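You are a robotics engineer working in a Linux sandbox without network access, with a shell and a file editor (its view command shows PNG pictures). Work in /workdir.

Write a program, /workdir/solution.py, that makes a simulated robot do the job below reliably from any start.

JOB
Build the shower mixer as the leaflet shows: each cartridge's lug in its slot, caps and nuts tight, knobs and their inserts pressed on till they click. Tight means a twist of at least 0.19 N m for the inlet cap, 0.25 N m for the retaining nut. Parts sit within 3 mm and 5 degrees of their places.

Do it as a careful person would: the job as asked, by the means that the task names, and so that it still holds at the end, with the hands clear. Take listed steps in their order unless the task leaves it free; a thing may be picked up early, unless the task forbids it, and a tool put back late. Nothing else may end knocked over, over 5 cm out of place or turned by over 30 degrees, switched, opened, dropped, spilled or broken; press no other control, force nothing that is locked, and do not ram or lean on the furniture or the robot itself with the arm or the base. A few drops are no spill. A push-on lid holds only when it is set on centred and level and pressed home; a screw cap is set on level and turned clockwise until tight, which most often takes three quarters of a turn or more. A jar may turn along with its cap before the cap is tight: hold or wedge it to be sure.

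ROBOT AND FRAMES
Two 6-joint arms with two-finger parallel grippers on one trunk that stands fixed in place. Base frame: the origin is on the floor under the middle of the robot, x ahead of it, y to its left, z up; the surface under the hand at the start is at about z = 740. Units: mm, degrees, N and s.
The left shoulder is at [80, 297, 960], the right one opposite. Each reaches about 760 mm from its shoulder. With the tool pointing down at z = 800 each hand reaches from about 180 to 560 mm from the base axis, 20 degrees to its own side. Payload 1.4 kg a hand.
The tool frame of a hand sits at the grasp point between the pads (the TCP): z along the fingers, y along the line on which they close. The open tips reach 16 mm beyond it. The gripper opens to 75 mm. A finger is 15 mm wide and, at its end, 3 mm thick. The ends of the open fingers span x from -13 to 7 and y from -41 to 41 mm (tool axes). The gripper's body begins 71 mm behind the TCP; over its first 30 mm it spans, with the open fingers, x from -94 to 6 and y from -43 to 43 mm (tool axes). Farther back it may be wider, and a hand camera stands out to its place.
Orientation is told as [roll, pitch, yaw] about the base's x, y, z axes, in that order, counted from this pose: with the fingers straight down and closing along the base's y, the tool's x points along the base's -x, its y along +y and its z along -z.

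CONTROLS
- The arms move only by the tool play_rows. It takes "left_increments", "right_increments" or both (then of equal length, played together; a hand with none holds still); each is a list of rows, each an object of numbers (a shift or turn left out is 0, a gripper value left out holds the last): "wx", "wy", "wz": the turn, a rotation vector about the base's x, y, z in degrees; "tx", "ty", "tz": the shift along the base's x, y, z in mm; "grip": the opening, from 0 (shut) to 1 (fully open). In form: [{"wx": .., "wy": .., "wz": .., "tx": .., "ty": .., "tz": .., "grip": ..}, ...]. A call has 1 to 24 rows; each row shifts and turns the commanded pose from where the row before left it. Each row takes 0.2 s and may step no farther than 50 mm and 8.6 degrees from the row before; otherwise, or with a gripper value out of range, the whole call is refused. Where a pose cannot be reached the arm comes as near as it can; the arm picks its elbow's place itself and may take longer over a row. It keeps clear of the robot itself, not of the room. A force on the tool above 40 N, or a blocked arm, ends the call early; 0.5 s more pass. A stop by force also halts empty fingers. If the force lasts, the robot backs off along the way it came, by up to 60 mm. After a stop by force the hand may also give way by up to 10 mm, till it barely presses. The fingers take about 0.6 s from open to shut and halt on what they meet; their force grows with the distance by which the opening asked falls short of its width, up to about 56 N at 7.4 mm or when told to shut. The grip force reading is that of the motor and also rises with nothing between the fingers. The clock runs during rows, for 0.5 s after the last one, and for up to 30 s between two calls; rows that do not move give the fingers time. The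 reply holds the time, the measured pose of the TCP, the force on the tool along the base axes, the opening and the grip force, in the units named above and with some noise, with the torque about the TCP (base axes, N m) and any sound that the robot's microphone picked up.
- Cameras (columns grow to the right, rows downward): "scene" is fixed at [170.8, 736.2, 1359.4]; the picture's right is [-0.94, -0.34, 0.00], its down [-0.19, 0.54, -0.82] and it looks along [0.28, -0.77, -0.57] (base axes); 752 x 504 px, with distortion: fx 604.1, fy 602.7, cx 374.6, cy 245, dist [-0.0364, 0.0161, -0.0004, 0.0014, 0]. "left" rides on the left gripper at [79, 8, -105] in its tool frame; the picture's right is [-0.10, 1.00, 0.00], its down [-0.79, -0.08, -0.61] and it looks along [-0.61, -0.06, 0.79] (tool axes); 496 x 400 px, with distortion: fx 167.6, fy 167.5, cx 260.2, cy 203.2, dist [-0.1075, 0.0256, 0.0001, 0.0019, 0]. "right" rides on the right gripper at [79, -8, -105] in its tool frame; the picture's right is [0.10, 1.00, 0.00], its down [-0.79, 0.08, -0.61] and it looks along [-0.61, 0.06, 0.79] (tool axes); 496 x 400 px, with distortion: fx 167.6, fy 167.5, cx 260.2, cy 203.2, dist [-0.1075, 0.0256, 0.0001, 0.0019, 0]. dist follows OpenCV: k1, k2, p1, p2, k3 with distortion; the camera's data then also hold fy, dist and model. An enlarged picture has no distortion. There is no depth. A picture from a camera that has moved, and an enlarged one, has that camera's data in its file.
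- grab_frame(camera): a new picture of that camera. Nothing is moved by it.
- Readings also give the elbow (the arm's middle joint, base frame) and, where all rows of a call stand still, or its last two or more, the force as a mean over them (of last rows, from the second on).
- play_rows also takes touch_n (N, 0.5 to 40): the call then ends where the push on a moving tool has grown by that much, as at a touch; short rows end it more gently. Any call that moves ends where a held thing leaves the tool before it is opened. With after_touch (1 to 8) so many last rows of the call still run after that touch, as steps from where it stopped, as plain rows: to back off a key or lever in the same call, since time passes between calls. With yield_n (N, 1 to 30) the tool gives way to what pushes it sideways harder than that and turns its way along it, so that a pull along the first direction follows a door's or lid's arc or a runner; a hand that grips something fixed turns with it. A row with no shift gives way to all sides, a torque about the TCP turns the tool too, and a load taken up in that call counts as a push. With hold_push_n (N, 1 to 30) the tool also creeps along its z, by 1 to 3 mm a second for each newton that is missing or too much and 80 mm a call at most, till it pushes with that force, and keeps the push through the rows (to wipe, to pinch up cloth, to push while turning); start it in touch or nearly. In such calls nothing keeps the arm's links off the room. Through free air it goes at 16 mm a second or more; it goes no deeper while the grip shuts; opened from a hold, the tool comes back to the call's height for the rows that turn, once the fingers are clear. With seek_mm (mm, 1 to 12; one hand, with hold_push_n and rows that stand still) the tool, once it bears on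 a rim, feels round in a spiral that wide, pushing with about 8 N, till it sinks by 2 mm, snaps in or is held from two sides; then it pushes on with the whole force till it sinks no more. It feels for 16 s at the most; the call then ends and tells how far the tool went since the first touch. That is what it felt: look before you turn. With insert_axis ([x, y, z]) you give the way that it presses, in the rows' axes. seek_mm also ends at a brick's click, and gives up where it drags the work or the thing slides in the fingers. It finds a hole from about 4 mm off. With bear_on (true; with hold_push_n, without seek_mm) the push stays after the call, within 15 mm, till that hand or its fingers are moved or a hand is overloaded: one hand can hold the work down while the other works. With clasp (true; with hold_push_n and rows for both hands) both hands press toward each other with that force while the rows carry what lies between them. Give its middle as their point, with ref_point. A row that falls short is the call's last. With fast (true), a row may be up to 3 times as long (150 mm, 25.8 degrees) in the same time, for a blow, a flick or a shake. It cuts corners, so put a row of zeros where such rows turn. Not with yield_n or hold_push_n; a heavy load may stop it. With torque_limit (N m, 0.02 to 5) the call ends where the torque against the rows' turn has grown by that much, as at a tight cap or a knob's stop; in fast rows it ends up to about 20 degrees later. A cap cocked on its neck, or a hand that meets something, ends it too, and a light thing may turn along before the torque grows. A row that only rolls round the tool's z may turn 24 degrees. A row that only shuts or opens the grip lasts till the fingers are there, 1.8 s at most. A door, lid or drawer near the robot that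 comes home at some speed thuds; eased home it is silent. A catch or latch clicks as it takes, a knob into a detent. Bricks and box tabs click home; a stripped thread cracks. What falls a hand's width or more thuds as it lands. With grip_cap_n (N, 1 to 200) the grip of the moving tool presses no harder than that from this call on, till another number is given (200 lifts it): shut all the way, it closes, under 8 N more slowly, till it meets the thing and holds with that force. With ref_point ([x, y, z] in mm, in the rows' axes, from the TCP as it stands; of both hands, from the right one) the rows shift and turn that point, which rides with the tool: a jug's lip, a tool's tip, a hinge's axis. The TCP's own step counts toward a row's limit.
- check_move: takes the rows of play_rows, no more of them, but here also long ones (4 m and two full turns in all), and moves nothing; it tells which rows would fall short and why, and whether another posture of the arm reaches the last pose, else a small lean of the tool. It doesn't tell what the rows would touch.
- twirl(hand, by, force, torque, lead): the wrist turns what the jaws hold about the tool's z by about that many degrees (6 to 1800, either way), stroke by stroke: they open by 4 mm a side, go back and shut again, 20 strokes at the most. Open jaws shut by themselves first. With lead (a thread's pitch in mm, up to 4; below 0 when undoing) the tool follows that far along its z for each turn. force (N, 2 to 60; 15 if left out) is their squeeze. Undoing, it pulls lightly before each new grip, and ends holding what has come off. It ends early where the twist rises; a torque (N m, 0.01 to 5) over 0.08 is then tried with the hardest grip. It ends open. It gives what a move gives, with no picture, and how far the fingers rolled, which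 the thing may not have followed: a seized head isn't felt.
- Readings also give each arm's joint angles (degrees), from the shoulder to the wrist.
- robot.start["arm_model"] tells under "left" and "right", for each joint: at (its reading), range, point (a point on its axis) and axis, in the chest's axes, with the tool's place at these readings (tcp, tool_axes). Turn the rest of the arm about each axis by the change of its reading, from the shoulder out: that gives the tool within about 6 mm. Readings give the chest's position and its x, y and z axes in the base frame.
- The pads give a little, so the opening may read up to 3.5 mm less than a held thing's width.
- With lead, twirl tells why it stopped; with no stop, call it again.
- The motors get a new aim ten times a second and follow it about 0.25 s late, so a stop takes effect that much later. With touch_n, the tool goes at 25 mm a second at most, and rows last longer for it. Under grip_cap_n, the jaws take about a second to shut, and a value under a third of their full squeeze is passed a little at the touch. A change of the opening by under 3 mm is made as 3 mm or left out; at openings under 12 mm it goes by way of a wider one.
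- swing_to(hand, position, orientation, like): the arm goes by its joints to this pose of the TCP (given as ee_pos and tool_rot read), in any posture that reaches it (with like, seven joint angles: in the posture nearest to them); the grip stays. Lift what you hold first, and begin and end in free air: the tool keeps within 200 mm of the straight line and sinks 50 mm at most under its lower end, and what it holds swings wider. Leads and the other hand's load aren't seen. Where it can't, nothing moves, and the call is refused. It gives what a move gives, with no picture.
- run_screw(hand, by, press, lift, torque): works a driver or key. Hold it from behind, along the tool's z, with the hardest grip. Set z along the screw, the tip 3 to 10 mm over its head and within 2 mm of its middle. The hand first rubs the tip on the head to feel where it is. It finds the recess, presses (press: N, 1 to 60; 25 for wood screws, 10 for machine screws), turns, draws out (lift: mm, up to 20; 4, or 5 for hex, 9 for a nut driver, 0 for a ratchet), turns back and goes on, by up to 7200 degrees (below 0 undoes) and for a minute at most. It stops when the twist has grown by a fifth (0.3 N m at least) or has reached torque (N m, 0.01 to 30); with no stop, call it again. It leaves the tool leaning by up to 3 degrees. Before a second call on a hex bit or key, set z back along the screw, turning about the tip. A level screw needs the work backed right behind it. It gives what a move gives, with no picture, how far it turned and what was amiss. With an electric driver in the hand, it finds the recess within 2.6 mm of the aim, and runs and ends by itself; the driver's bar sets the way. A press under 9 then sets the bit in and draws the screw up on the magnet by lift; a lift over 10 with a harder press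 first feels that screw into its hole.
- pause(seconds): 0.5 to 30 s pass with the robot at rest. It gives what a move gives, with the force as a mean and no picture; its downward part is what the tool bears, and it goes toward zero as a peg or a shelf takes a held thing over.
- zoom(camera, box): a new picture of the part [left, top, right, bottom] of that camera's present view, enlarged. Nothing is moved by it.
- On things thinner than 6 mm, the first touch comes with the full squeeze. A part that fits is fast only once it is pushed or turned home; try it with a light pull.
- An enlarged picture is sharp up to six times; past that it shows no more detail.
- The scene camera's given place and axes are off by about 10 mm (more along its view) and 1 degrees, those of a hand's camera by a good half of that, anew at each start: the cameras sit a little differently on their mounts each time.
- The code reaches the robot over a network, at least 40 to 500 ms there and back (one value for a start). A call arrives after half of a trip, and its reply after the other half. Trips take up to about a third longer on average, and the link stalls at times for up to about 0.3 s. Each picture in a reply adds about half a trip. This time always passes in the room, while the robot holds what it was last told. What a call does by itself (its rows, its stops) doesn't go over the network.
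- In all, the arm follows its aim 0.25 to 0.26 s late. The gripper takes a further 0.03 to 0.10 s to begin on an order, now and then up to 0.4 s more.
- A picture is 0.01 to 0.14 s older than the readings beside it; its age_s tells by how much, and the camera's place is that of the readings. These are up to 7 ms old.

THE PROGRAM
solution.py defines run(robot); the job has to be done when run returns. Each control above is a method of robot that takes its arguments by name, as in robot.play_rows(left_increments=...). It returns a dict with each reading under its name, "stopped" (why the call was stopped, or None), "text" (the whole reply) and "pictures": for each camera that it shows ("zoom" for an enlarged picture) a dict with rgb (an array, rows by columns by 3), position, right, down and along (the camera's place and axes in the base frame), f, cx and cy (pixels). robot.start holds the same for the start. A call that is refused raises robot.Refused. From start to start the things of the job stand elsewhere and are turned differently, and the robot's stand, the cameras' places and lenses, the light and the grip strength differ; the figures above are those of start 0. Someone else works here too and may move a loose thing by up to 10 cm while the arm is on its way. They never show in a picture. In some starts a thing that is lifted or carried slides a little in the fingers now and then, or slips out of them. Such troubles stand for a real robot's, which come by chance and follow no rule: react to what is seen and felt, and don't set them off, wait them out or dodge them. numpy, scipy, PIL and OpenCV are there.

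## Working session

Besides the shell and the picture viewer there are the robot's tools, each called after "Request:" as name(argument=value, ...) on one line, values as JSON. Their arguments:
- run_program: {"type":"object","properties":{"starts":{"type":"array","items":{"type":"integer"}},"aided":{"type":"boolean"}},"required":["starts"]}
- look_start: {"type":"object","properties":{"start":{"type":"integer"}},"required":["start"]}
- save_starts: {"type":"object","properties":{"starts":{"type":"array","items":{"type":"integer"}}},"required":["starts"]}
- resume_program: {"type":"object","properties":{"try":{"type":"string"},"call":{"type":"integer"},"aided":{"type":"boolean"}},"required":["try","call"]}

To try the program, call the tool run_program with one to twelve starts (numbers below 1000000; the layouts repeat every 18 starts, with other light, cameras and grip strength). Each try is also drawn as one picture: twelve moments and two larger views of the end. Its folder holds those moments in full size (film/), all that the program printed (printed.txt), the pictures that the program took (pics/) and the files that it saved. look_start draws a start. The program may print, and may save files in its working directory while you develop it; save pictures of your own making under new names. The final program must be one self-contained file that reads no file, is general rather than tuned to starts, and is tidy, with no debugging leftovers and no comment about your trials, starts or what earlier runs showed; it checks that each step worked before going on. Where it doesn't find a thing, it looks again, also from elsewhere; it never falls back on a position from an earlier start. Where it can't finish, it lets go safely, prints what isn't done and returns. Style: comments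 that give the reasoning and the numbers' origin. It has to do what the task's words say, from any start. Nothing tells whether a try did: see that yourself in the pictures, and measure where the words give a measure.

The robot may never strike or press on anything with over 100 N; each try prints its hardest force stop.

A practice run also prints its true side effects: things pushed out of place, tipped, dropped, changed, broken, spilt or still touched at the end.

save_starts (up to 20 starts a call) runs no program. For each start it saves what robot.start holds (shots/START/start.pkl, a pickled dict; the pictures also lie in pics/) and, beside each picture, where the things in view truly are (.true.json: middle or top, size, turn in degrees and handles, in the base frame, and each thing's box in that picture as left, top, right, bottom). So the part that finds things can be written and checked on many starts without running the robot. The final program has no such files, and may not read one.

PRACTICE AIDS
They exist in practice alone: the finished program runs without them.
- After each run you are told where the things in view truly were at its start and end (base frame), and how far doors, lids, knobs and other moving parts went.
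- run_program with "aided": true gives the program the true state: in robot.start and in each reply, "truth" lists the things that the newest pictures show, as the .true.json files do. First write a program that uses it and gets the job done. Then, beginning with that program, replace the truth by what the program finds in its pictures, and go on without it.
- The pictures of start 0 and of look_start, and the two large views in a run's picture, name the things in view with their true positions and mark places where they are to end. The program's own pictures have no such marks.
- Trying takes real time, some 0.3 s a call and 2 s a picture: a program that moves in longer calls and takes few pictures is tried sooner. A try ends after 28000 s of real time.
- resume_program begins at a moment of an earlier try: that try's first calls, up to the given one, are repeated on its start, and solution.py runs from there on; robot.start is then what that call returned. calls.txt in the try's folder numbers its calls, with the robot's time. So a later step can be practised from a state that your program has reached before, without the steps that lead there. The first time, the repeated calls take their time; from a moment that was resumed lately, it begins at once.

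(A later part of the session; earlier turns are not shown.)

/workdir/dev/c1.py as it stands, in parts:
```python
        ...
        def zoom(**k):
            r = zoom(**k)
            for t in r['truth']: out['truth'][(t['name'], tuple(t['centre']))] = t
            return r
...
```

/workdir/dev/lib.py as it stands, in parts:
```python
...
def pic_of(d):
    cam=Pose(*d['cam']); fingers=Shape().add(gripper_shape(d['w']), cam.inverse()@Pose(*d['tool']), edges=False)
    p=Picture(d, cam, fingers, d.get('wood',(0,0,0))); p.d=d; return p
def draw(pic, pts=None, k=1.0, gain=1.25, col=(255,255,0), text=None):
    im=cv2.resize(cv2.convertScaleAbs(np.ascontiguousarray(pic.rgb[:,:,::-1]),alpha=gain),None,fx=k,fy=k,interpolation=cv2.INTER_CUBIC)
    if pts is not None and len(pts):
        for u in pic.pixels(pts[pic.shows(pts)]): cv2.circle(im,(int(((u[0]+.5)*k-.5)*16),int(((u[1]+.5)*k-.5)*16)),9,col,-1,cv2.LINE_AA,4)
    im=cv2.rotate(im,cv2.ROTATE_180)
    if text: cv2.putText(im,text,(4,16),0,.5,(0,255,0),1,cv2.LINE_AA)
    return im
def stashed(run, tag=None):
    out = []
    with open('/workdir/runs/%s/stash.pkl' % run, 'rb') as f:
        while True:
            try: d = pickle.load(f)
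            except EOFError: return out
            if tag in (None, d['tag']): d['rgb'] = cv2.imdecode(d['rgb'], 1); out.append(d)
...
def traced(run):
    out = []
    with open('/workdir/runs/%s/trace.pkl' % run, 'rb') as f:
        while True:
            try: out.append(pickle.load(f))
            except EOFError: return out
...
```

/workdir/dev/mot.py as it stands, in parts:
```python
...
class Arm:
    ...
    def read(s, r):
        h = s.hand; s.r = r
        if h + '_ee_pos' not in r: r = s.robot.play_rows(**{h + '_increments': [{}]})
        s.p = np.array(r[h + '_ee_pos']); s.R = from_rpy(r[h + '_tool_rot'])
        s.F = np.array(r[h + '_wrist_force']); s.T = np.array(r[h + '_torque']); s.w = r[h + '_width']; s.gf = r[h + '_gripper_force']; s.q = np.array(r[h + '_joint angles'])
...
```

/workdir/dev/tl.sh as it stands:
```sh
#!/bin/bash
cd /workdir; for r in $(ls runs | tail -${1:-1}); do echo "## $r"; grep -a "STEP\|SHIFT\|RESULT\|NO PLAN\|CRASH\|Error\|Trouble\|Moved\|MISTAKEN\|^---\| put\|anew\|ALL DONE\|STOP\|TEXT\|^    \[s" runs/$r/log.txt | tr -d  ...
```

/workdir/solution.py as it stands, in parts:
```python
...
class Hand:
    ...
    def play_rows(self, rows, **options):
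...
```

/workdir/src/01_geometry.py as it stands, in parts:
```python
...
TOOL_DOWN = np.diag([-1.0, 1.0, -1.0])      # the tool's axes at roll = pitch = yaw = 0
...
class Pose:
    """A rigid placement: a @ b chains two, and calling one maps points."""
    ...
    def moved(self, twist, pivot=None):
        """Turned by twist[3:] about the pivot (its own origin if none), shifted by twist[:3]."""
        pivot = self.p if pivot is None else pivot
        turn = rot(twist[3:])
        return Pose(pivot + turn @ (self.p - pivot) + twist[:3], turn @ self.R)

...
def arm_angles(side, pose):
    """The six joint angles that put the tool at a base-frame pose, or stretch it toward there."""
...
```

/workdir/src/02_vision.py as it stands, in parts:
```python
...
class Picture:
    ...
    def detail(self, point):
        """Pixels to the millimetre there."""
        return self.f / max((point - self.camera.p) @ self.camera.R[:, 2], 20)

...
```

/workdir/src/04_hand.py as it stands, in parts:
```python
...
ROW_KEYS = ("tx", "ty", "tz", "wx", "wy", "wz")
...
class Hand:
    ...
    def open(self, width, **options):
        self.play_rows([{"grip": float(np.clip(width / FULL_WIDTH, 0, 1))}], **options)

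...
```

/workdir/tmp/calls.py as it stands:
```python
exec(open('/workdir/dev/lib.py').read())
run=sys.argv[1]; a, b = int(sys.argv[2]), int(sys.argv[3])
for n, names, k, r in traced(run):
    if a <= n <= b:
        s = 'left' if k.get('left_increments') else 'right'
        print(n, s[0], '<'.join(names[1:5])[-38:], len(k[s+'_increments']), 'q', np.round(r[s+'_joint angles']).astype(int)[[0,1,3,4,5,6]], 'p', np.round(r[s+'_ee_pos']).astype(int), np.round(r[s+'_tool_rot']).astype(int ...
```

```bash
cd /workdir; dev/tl.sh 3
```

```text
## 058_start16

=== STEP 0 trim sleeve call 49
SHIFT trim sleeve 180 [-133.43 -148.23 0.0] right 44.0 -80.0 23.99 52.26 4.15 [-215.0 -240.0 0.0][s1][s2]
 put -3.74 79.19 [0.4 0.2 -0.2]
RESULT trim sleeve None TRUE ([-192.0 -237.0 26.0] -39.0 90)
=== STEP 0 inlet filter call 74
SHIFT inlet filter 180 [-177.78 176.21 0.0] right 44.0 -80.0 39.13 52.44 4.45 [-215.0 -240.0 0.0][s3][s4]
CRASH 2 in shift
  File "solution.py" line 1787 in put_down
    raise Trouble(f"something is in the way of the {self.side} hand")
<run_path>.Trouble: something is in the way of the right hand[s5]
 put 2.92 4.76 [-0.7 -0.9 0.5]
=== STEP 0 temperature stop ring call 103
SHIFT temperature stop ring 180 [-83.86 194.53 0.0] right 44.0 -80.0 32.43 50.96 4.11 [-215.0 -240.0 0.0][s6][s7]
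CRASH 2 in shift
  File "solution.py" line 1787 in put_down
    raise Trouble(f"something is in the way of the {self.side} hand")
<run_path>.Trouble: something is in the way of the right hand
  STOP right stopped in row 14 (right hand): the force on the tool passed its limit at 40 N (the readings are from after the stop)
ALL DONE 126

## 059_start17

=== STEP 0 temperature knob call 50
SHIFT temperature knob 180 [-216.14 185.31 -0.0] left 44.0 -80.0 -44.0 53.37 6.99 [-215.0 270.0 0.0][s1][s2]
  STOP left stopped in row 24 (left hand): the arm was blocked; the commanded pose is now the measured one [0.2 0.4 -0.6] [-0.03 0
CRASH ot)
  File "solution.py" line 1785 in put_down
    raise Trouble(f"the {self.side} arm was stopped on its way")
<run_path>.Trouble: the left arm was stopped on its way
 put -0.7 0.4 [-0.2 0.2 2.4]
=== STEP 0 thermostatic cartridge call 77
SHIFT thermostatic cartridge 180 [-155.92 234.96 -0.0] right 44.0 -80.0 58.32 61.59 5.92 [-155.0 -270.0 0.0][s3][s4]
 put 2.53 79.94 [-0.6 0.5 2.0]
  seen anew thermostatic cartridge 90 0.65 [-156.26 -285.85 0.0] 61.37[s5]
RESULT thermostatic cartridge (90 [-156.0 -286.0 0.0] 61) TRUE ([-150.0 -261.0 13.0] 152.0 90)
--- righting
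NO PLAN thermostatic cartridge 90 [-156.26 -285.85 0.0] 61.37
ALL DONE 108

## 060_start15

=== STEP 0 blue knob insert call 50
SHIFT blue knob insert 180 [-234.69 48.91 0.0] left 44.0 -80.0 -54.22 51.46 6.2 [-215.0 255.0 0.0][s1][s2]
  STOP left stopped in row 4 (left hand): the arm was blocked; the commanded pose is now the measured one [-0.5 -0.9 1.1] [0.01 0.
CRASH ot)
  File "solution.py" line 1785 in put_down
    raise Trouble(f"the {self.side} arm was stopped on its way")
<run_path>.Trouble: the left arm was stopped on its way
   TEXT 73 left hand out of reach approached as far as the arm can: row 6 (row 6: joint 4 at its end (1 is at the shoulder); short
 put -0.33 0.57 [-0.4 0.1 1.5]
=== STEP 0 check valve call 81
SHIFT check valve 180 [-226.01 -175.06 0.0] left 44.0 -80.0 -58.33 70.38 5.38 [-215.0 255.0 0.0][s3][s4]
 put 3.58 78.48 [-1.3 -0.7 1.8]
RESULT check valve None TRUE ([-207.0 259.0 11.0] -20.0 90)
ALL DONE 106
```

```bash
cd /workdir; ls runs | tail -3; python3 tmp/calls.py 059_start17 64 70; echo; python3 tmp/calls.py 060_start15 66 74; cat > tmp/t68.py <<'EOF'
exec(open('/workdir/dev/lib.py').read())
ims = []
for r, i in (('058_start16', 1), ('060_start15', -1), ('057_start9', 3), ('057_start9', 1)):
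    D = stashed(r, 'review'); print(r, len(D))
    ims.append(cv2.resize(draw(pic_of(D[i]), text=r), (620, 500)))
cv2.imwrite('tmp/m.png', np.vstack([np.hstack(ims[:2]), np.hstack(ims[2:])]))
EOF
python3 tmp/t68.py
```

```text
058_start16
059_start17
060_start15
64 l play<play_angles<inch<steer 2 q [ 19  13 164 -36  72 -21] p [302 181 765] [  0 -42 -46] w 58 F [ 0 -1  1] 
65 l shut<pick<shift<tip 1 q [ 19  13 164 -36  72 -21] p [301 181 765] [  0 -42 -46] w 41 F [0 0 0] 
66 l play<play_angles<follow<slide 5 q [ 18  -1 162 -20  72 -21] p [303 182 801] [  0 -42 -46] w 41 F [ 0  0 -2] 
68 l play<play_angles<go<travel 24 q [ -7  30 104  66  70  27] p [322 257 866] [-8 27 36] w 41 F [ 0  0 -1] stopped in row 24 (left hand): the arm w
69 l play<play_angles<follow<slide 6 q [ -7  25 100  75  70  28] p [322 257 909] [-8 27 36] w 41 F [ 0  0 -2] 
70 l play<play_angles<go<travel 24 q [ 20   2 162 -22  73 -20] p [297 181 789] [ -1 -40 -45] w 41 F [ 0 -1  0] 

66 l play<play_angles<inch<steer 2 q [ 28  16 165 -41  71 -22] p [280 138 761] [  1 -44 -58] w 42 F [ 1  0 -1] 
67 l play<play_angles<inch<steer 2 q [ 28  16 165 -41  71 -22] p [281 138 762] [  1 -44 -58] w 42 F [ 0  0 -1] 
68 l shut<pick<shift<tip 1 q [ 28  16 165 -42  71 -22] p [283 136 763] [  2 -44 -58] w 25 F [ 0  0 -1] 
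69 l play<play_angles<follow<slide 5 q [ 28   1 164 -27  71 -22] p [285 136 801] [  2 -46 -58] w 25 F [ 0  0 -1] 
71 l play<play_angles<go<travel 24 q [-19  38  93  82  74  19] p [313 326 881] [-2 36 42] w 25 F [-2 -5  1] 
72 l play<play_angles<go<travel 6 q [-19  40  93  80  75  20] p [316 325 868] [-2 36 42] w 25 F [ 0 -1  1] stopped in row 4 (left hand): the arm wa
73 l play<play_angles<follow<slide 6 q [-19  35  90  87  75  19] p [314 327 912] [-3 35 42] w 25 F [ 0  0 -1] 
74 l play<play_angles<go<travel 24 q [ 28  -1 163 -22  70 -22] p [283 138 806] [  1 -45 -58] w 25 F [0 0 0] 
058_start16 4
060_start15 3
057_start9 5
057_start9 5
```

View /workdir/tmp/m.png

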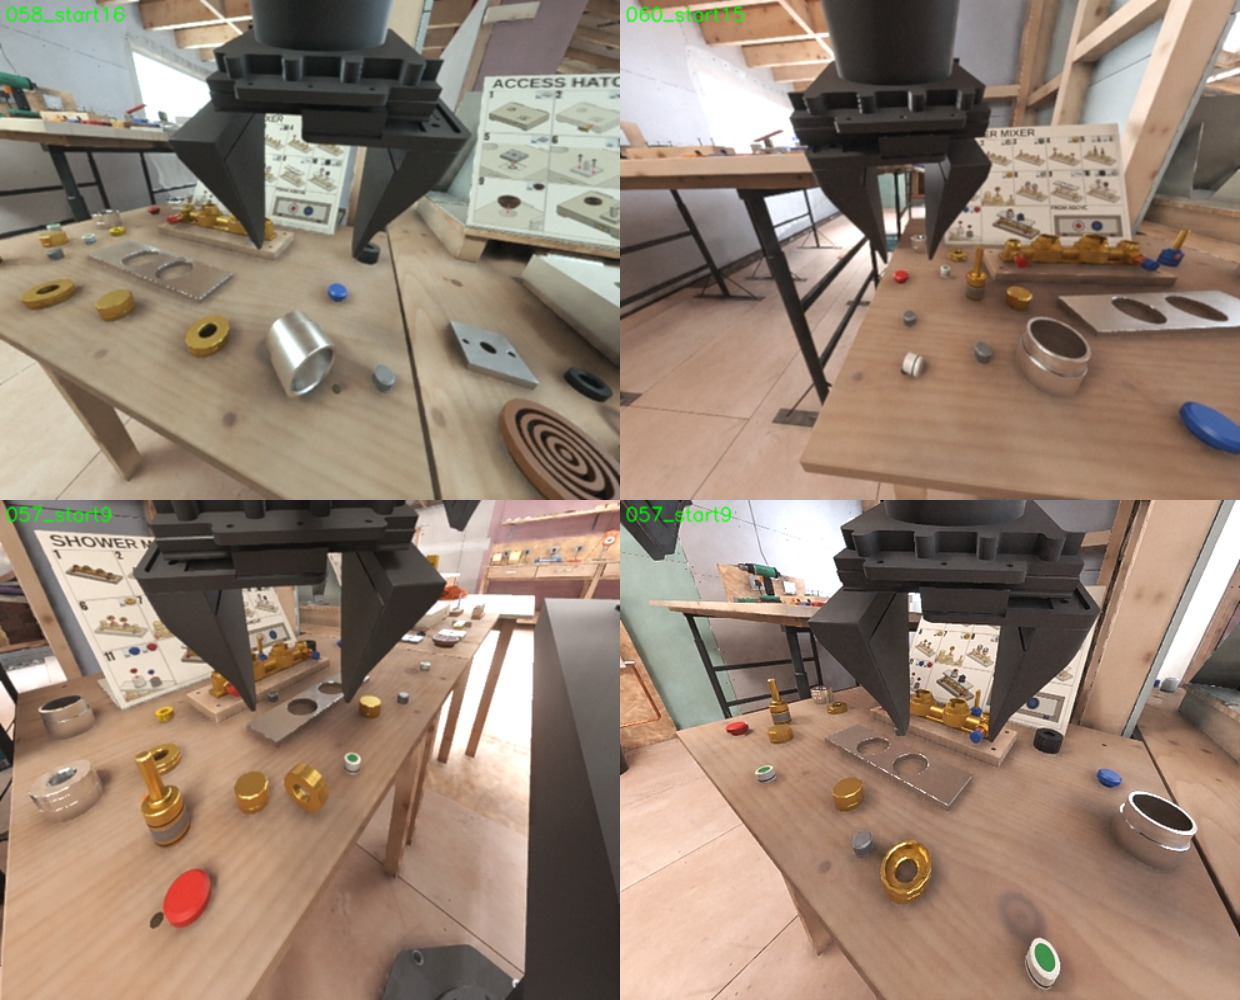

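```bash
cd /workdir && python3 - <<'EOF'
import pickle
for run, n in (('059_start17', 68), ('060_start15', 72)):
    with open('runs/%s/trace.pkl' % run, 'rb') as f:
        while True:
            try: t = pickle.load(f)
            except EOFError: break
            if t[0] == n: print(t[3]['stopped'], t[3]['left_elbow'])
EOF
grep -a -A1 "TEXT" runs/060_start15/log.txt | head -5
```

```text
stopped in row 24 (left hand): the arm was blocked; the commanded pose is now the measured one [210.0, 319.1, 1189.2]
stopped in row 4 (left hand): the arm was blocked; the commanded pose is now the measured one [240.9, 360.9, 1161.0]
   TEXT 73 left hand out of reach, approached as far as the arm can: row 6 (row 6: joint 4 at its end (1 is at the shoulder); short by 9.0 mm and 0.0 degrees)
 hold 0.49 0.49 [-0.02, 0.17, 0.07, 0.01, -0.02, -0.01] 25.0
```

```bash
cd /workdir && cat > tmp/t69.py <<'EOF'
exec(open('/workdir/dev/lib.py').read())
for r, i, p in (('058_start16', 1, (-192,-237,0)), ('060_start15', -1, (-207,259,0)), ('057_start9', 3, (-223,156,0))):
    D = stashed(r, 'review'); print(r, pic_of(D[i]).detail(np.array(p)), pic_of(D[i]).size)
for run, n in (('059_start17', 68), ('060_start15', 71), ('060_start15', 72), ('056_start7', 95), ('056_start7', 96)):
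    for nn, names, k, r in traced(run):
        s = 'left' if k.get('left_increments') else 'right'
        if nn == n:
            pose = prev
            for row in k[s + '_increments']: pose = pose.moved(np.array([row.get(a, 0) for a in ROW_KEYS]))
            now = Pose(r[s + '_ee_pos'], Rotation.from_euler('xyz', r[s + '_tool_rot'], degrees=True).as_matrix() @ TOOL_DOWN)
            print(run, n, 'from', arm_angles(s, prev).round(), 'cmd', arm_angles(s, pose).round(), 'got', arm_angles(s, now).round(), np.array(r[s + '_joint angles']).round(), pose.p.round(), now.p.round())
        prev = Pose(r[s + '_ee_pos'], Rotation.from_euler('xyz', r[s + '_tool_rot'], degrees=True).as_matrix() @ TOOL_DOWN)
EOF
python3 tmp/t69.py; ls runs/059_start17/film runs/060_start15/film | head -30
```

```text
058_start16 0.8215249529216847 [496 394]
060_start15 0.8117049224047785 [496 394]
057_start9 0.9013847499523091 [496 394]
059_start17 68 from [-18.  -1. 163. -20. -18. -21.] cmd [ 12.  37.  99.  75. -22.  33.] got [  7.  29. 105.  66. -20.  27.] [ -7.  30.   0. 104.  66.  70.  27.] [318. 269. 866.] [322. 257. 866.]
060_start15 71 from [-28.   1. 164. -27. -19. -22.] cmd [ 25.  42.  93.  78. -15.  19.] got [ 19.  38.  93.  82. -16.  19.] [-19.  38.   0.  93.  82.  74.  19.] [313. 353. 853.] [313. 326. 881.]
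060_start15 72 from [ 19.  38.  93.  82. -16.  19.] cmd [ 19.  47.  96.  70. -16.  19.] got [ 19.  40.  93.  80. -15.  20.] [-19.  40.   0.  93.  80.  75.  20.] [313. 326. 811.] [316. 325. 868.]
056_start7 95 from [ 11.   7. 154.  -3.  40.  50.] cmd [ 27.  33. 105.  66.  -2.  25.] got [ 27.  31. 105.  66.  -1.  26.] [ 27.  32.   0. 105.  66.  91. -26.] [ 284. -210.  837.] [ 288. -210.  842.]
056_start7 96 from [ 27.  31. 105.  66.  -1.  26.] cmd [ 31.  51.  95.  67. -13.  20.] got [ 31.  51.  94.  69. -12.  20.] [ 32.  52.   0.  94.  69. 102. -20.] [ 297. -213.  782.] [ 299. -212.  786.]
runs/059_start17/film:
00_0s.png
01_16s.png
02_29s.png
03_41s.png
04_52s.png
05_69s.png
06_88s.png
07_102s.png
08_119s.png
09_132s.png
10_150s.png
11_162s.png

runs/060_start15/film:
00_0s.png
01_13s.png
02_26s.png
03_38s.png
04_49s.png
05_62s.png
06_76s.png
07_88s.png
08_108s.png
09_124s.png
10_143s.png
11_157s.png
```

```bash
cd /workdir && sed -n '68,74p' runs/060_start15/calls.txt | cut -c1-200; sed -n '67,70p' runs/059_start17/calls.txt | cut -c1-200; ls runs/060_start15/pics | wc -l;  ls runs/060_start15/pics | sed -n 1,12p; ls runs/060_start15/pics | grep -i "0*7[12]_\|02[23]_"
```

```text
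68 91.6 s play_rows
69 93.2 s play_rows
70 93.3 s zoom
71 99.1 s play_rows
72 100.4 s play_rows
73 102.3 s play_rows
74 107.8 s play_rows
67 89.4 s zoom
68 95.1 s play_rows
69 97.0 s play_rows
70 102.5 s play_rows
28
061_zoom.json
061_zoom.png
068_zoom.json
068_zoom.png
069_zoom.json
069_zoom.png
071_zoom.json
071_zoom.png
074_zoom.json
074_zoom.png
085_zoom.json
085_zoom.png
071_zoom.json
071_zoom.png
```

```bash
cd /workdir && cat > tmp/t70.py <<'EOF'
exec(open('/workdir/dev/lib.py').read())
for run, a, b in (('060_start15', 69, 73), ('059_start17', 66, 69)):
  for nn, names, k, r in traced(run):
    s = 'left' if k.get('left_increments') else 'right'
    if a <= nn <= b:
        rows = np.array([[row.get(a, 0) for a in ROW_KEYS] for row in k[s + '_increments']])
        print(nn, r['time_s'], rows.sum(0).round(), r[s + '_ee_pos'], r[s + '_tool_rot'], r[s + '_wrist_force'], r[s + '_torque'], r[s+'_elbow'])
        if len(rows) > 20: print(np.cumsum(rows[:, :3], 0)[::3].round().tolist())
import json
for st in (15, 17):
    d = pickle.load(open('/workdir/shots/%d/start.pkl' % st, 'rb')); print(d['chest position'] if 'chest position' in d else list(d))
EOF
python3 tmp/t70.py; python3 -c "
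import cv2, numpy as np
a=cv2.imread('/workdir/runs/060_start15/film/08_108s.png'); b=cv2.imread('/workdir/runs/060_start15/film/09_124s.png'); c=cv2.imread('/workdir/runs/060_start15/film/10_143s.png'); d=cv2.imread('/workdir/runs/060_start15/film/00_0s.png')
cv2.imwrite('/workdir/tmp/m.png', cv2.resize(np.vstack([np.hstack([a,b]),np.hstack([c,d])]),None,fx=.8,fy=.8))"
```

```text
69 93.2 [ 4. -1. 40. -0. -1. -0.] [284.8, 136.1, 801.1] [2.4, -45.6, -58.5] [-0.1, 0.0, -0.8] [-0.01, -0.07, 0.0] [81.0, 288.9, 1224.0]
71 99.1 [ 29. 217.  52.   3.  88.  90.] [313.0, 326.0, 881.1] [-2.4, 36.2, 42.2] [-1.9, -4.9, 1.3] [-0.05, 0.06, 0.0] [233.9, 360.8, 1167.1]
[[-1.0, -1.0, 7.0], [-2.0, -0.0, 34.0], [5.0, 11.0, 48.0], [21.0, 46.0, 40.0], [31.0, 83.0, 35.0], [36.0, 120.0, 36.0], [35.0, 156.0, 39.0], [32.0, 192.0, 46.0]]
72 100.4 [  0.  -0. -70.   0.  -0.   0.] [316.1, 325.1, 867.6] [-1.8, 35.9, 42.3] [-0.5, -0.9, 1.1] [0.01, 0.05, 0.01] [240.9, 360.9, 1161.0]
73 102.3 [ 2.  1. 51.  0. -1. -0.] [314.5, 327.0, 911.8] [-2.7, 35.0, 41.6] [-0.1, -0.4, -1.3] [-0.04, -0.01, 0.0] [222.1, 356.2, 1176.0]
66 89.2 [ 4. -2. 42. -1. -1. -0.] [302.6, 181.6, 800.8] [0.4, -42.2, -46.1] [0.1, 0.3, -1.9] [0.03, -0.07, 0.01] [74.0, 295.2, 1224.1]
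68 95.1 [15. 87. 65. -2. 91. 78.] [321.8, 257.2, 866.2] [-8.1, 27.1, 36.3] [0.2, 0.4, -0.6] [-0.03, 0.0, 0.01] [210.0, 319.1, 1189.2]
[[-2.0, 1.0, 5.0], [-2.0, 1.0, 34.0], [-2.0, 6.0, 51.0], [-1.0, 21.0, 45.0], [-1.0, 35.0, 45.0], [1.0, 49.0, 47.0], [4.0, 62.0, 53.0], [10.0, 77.0, 60.0]]
69 97.0 [ 2.  0. 51.  0. -1. -0.] [321.6, 257.1, 909.3] [-8.1, 26.9, 36.4] [0.4, -0.3, -1.6] [-0.01, -0.03, 0.0] [192.1, 317.1, 1199.1]
[0.3, -0.1, 959.9]
[-0.1, 0.2, 960.0]
```

View /workdir/tmp/m.png

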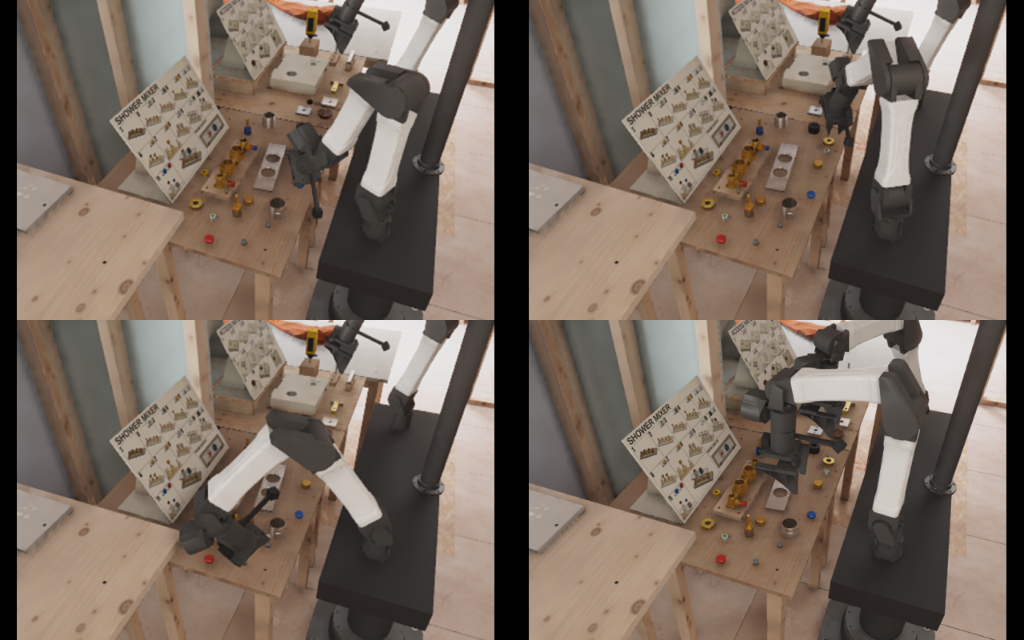

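```bash
cd /workdir && cp solution.py tmp/keep.py && python3 - <<'EOF'
import pickle
rows = {}
with open('runs/060_start15/trace.pkl', 'rb') as f:
    while True:
        try: t = pickle.load(f)
        except EOFError: break
        if t[0] in (71, 72): rows[t[0]] = t[2]['left_increments']
open('solution.py', 'w').write('''import cv2
A = %r
B = %r
def run(robot):
    print(robot.check_move(left_increments=A)["text"])
    for n, rows in enumerate((A[:16], A[16:20], A[20:], B)):
        r = robot.play_rows(left_increments=rows + [{}] * 2); print(n, "\\n".join(l for l in r["text"].split("\\n") if not l.startswith("right") and "chest" not in l and "picture" not in l)[:700])
        cv2.imwrite("q%%d.png" %% n, robot.zoom(camera="scene", box=[150, 130, 600, 480])["pictures"]["zoom"]["rgb"][:, :, ::-1])
''' % (rows[71], rows[72]))
EOF
```

```text
(no output)
```

Request:
resume_program(try="060_start15", call=70, aided=true)

```text
start 15: the program ran to its end; ended at 103 s after 9 calls; force stops 0; side effects: shower button1 is still touched; picture: runs/061_start15/film.png
truly, at the start (base frame, mm): check valve middle [489.0, 306.0, 748.0], turned -24.0 degrees; inlet filter middle [335.0, 277.0, 747.0], turned 165.0 degrees; check valve middle [296.0, -86.0, 748.0], turned 166.0 degrees; inlet filter middle [374.0, 357.0, 747.0], turned 119.0 degrees; thermostatic cartridge middle [432.0, 267.0, 780.0], turned 172.0 degrees; trim sleeve middle [327.0, 221.0, 761.0], turned -108.0 degrees; diverter cartridge middle [548.0, -114.0, 774.0], turned -116.0 degrees; trim sleeve middle [498.0, -196.0, 761.0], turned -41.0 degrees; temperature stop ring middle [596.0, 140.0, 745.0], turned 92.0 degrees; face plate middle [411.0, 33.0, 744.0], turned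 97.0 degrees; inlet cap middle [418.0, 210.0, 750.0], turned 153.0 degrees; inlet cap middle [306.0, -8.0, 750.0], turned 67.0 degrees; retaining nut middle [558.0, 275.0, 746.0], turned 110.0 degrees; temperature knob middle [594.0, 356.0, 756.0], turned 67.0 degrees; knob insert middle [464.0, 382.0, 748.0], turned -20.0 degrees; retaining nut middle [304.0, -146.0, 746.0], turned -119.0 degrees
truly, at the end (base frame, mm): check valve middle [489.0, 306.0, 748.0], turned -24.0 degrees; inlet filter middle [335.0, 277.0, 747.0], turned 165.0 degrees; check valve middle [296.0, -86.0, 748.0], turned 166.0 degrees; inlet filter middle [374.0, 357.0, 747.0], turned 119.0 degrees; thermostatic cartridge middle [432.0, 267.0, 780.0], turned 172.0 degrees; trim sleeve middle [327.0, 221.0, 761.0], turned -108.0 degrees; diverter cartridge middle [548.0, -114.0, 774.0], turned -116.0 degrees; trim sleeve middle [498.0, -196.0, 761.0], turned -41.0 degrees; face plate middle [411.0, 33.0, 744.0], turned 97.0 degrees; inlet cap middle [418.0, 210.0, 750.0], turned 153.0 degrees; inlet cap middle [306.0, -8.0, 750.0], turned 67.0 degrees; retaining nut middle [558.0, 275.0, 746.0], turned 110.0 degrees; temperature knob middle [594.0, 356.0, 756.0], turned 67.0 degrees; knob insert middle [464.0, 382.0, 748.0], turned -20.0 degrees; retaining nut middle [304.0, -146.0, 746.0], turned -119.0 degrees; flow knob middle [372.0, -199.0, 753.0], turned 93.0 degrees
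every row is in reach
0 time_s: 97.7
left_ee_pos: [323.5, 252.9, 842.0]
left_tool_rot: [-17.0, -1.4, 1.5]
left_wrist_force: [-2.5, -0.3, 0.2]
left_mean force: [-1.08, -0.08, -0.24]
left_torque: [0.0, 0.01, -0.02]
left_width: 25.0
left_gripper_force: 53.9
left_joint angles: [-0.5, 15.3, 0.0, 121.8, 41.2, 73.0, 1.0]
left_elbow: [150.0, 301.0, 1215.0]
left joints allow a turn about the tool's z of: [120.0, -120.0]
1 time_s: 99.8
left_ee_pos: [322.7, 302.4, 848.2]
left_tool_rot: [-13.4, 17.7, 22.6]
left_wrist_force: [-0.8, -0.6, -0.7]
left_mean force: [-1.66, -0.6, 0.11]
left_torque: [0.0, -0.02, 0.01]
left_width: 25.0
left_gripper_force: 53.8
left_joint angles: [-12.4, 28.1, 0.0, 107.3, 59.6, 73.7, 10.1]
left_elbow: [201.1, 331.0, 1192.9]
left joints allow a turn about the tool's z of: [130.0, -110.0]
2 time_s: 101.8
left_ee_pos: [312.6, 326.0, 881.3]
left_tool_rot: [-2.3, 36.3, 42.5]
left_wrist_force: [-1.4, -4.4, 0.6]
left_mean force: [-1.91, -3.67, 1.65]
left_torque: [-0.02, 0.11, -0.03]
left_width: 25.0
left_gripper_force: 54.2
left_joint angles: [-19.3, 38.3, 0.0, 92.7, 82.2, 74.4, 19.2]
left_elbow: [233.8, 361.0, 1167.0]
left joints allow a turn about the tool's z of: [140.0, -100.0]
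the left forearm leant on something, up to 24 N
3 time_s: 103.2
left_ee_pos: [313.5, 322.9, 880.6]
left_tool_rot: [-2.4, 36.4, 41.9]
left_wrist_force: [1.5, -0.7, 1.0]
left_torque: [-0.03, 0.03, 0.03]
left_width: 25.0
left_gripper_force: 54.2
left_joint angles: [-18.6, 38.6, 0.0, 92.6, 82.1, 74.2, 19.3]
left_elbow: [234.9, 358.9, 1166.2]
left joints allow a turn about the tool's z of: [140.0, -100.0]
the left forearm leant on something, up to 27 N
stops so far: 1
stopped in row 3 (left hand): the arm was blocked (forearm on something outside); the commanded pose is now the measured one
```

```bash
cd /workdir && r=runs/$(ls runs | tail -1); cut -c1-260 $r/printed.txt | grep -v "width\|gripper_force\|elbow\|torque"; python3 -c "
import cv2, numpy as np
I=[cv2.resize(cv2.imread('$r/q%d.png'%n),(560,430)) for n in range(4)]
cv2.imwrite('/workdir/tmp/m.png', np.vstack([np.hstack(I[:2]),np.hstack(I[2:])]))"; cp tmp/keep.py solution.py
```

```text
every row is in reach
0 time_s: 97.7
left_ee_pos: [323.5, 252.9, 842.0]
left_tool_rot: [-17.0, -1.4, 1.5]
left_wrist_force: [-2.5, -0.3, 0.2]
left_mean force: [-1.08, -0.08, -0.24]
left_joint angles: [-0.5, 15.3, 0.0, 121.8, 41.2, 73.0, 1.0]
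left joints allow a turn about the tool's z of: [120.0, -120.0]
1 time_s: 99.8
left_ee_pos: [322.7, 302.4, 848.2]
left_tool_rot: [-13.4, 17.7, 22.6]
left_wrist_force: [-0.8, -0.6, -0.7]
left_mean force: [-1.66, -0.6, 0.11]
left_joint angles: [-12.4, 28.1, 0.0, 107.3, 59.6, 73.7, 10.1]
left joints allow a turn about the tool's z of: [130.0, -110.0]
2 time_s: 101.8
left_ee_pos: [312.6, 326.0, 881.3]
left_tool_rot: [-2.3, 36.3, 42.5]
left_wrist_force: [-1.4, -4.4, 0.6]
left_mean force: [-1.91, -3.67, 1.65]
left_joint angles: [-19.3, 38.3, 0.0, 92.7, 82.2, 74.4, 19.2]
left joints allow a turn about the tool's z of: [140.0, -100.0]
the left forearm leant on something, up to 24 N
3 time_s: 103.2
left_ee_pos: [313.5, 322.9, 880.6]
left_tool_rot: [-2.4, 36.4, 41.9]
left_wrist_force: [1.5, -0.7, 1.0]
left_joint angles: [-18.6, 38.6, 0.0, 92.6, 82.1, 74.2, 19.3]
left joints allow a turn about the tool's z of: [140.0, -100.0]
the left forearm leant on something, up to 27 N
stops so far: 1
stopped in row 3 (left hand): the arm was blocked (forearm on something outside); the commanded pose is now the measured one
```

View /workdir/tmp/m.png

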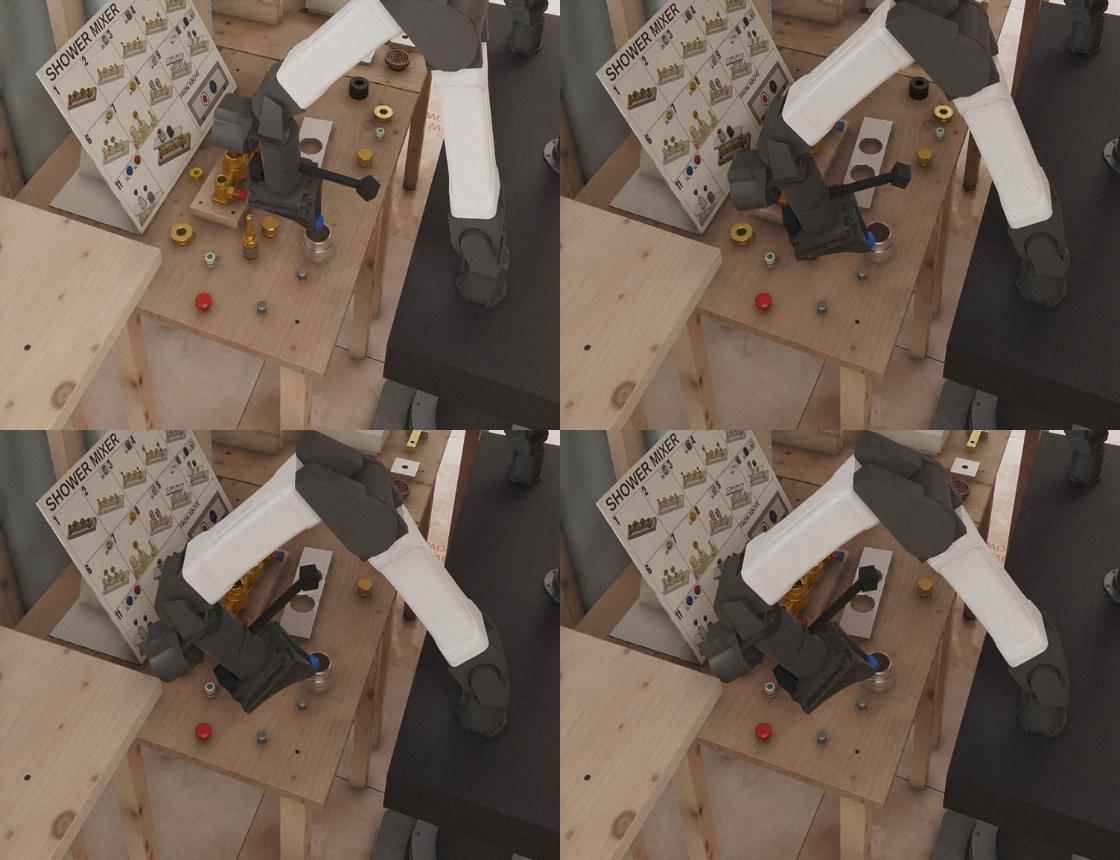

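```bash
cd /workdir && grep -a -l -i "leant\|lean" runs/05[45]_*/printed.txt runs/05[45]_*/calls.txt runs/05[45]_*/log.txt 2>/dev/null | head; grep -a -h "STOP" runs/05[45]_*/log.txt | grep -v "torque\|twist" | sed 's/row [0-9]*//; s/\[.*//' | sort | uniq -c; ls shots/15/pics; ls runs/055_start15 | grep -v "^s[0-9]\|^ck"
```

```text
      9   STOP left stopped in  (left hand): the arm was blocked (hand on something outside); the commanded pose is now the measured one 
     31   STOP left stopped in  (left hand): the arm was blocked; the commanded pose is now the measured one 
      2   STOP left stopped in  (left hand): the force on the tool passed its limit at 40 N (the readings are from after the stop); the commanded pose is now the measured one 
      4   STOP left stopped in  (left hand): the held thing left the tool; the commanded pose is now the measured one 
     15   STOP right stopped in  (right hand): the arm was blocked (hand on something outside); the commanded pose is now the measured one 
     33   STOP right stopped in  (right hand): the arm was blocked; the commanded pose is now the measured one 
      1   STOP right stopped in  (right hand): the force on the tool passed its limit at 41 N (the readings are from after the stop); the commanded pose is now the measured one 
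      1   STOP right stopped in  (right hand): the force on the tool passed its limit at 42 N (the readings are from after the stop); the commanded pose is now the measured one 
      1   STOP right stopped in  (right hand): the force on the tool passed its limit at 74 N (the readings are from after the stop); the commanded pose is now the measured one 
      3   STOP right stopped in  (right hand): the held thing left the tool; the commanded pose is now the measured one 
000_left.json
000_left.png
000_left.true.json
000_right.json
000_right.png
000_right.true.json
000_scene.json
000_scene.png
000_scene.true.json
calls.txt
film
film.png
log.txt
pics
printed.txt
solution.py
stash.pkl
trace.pkl
```

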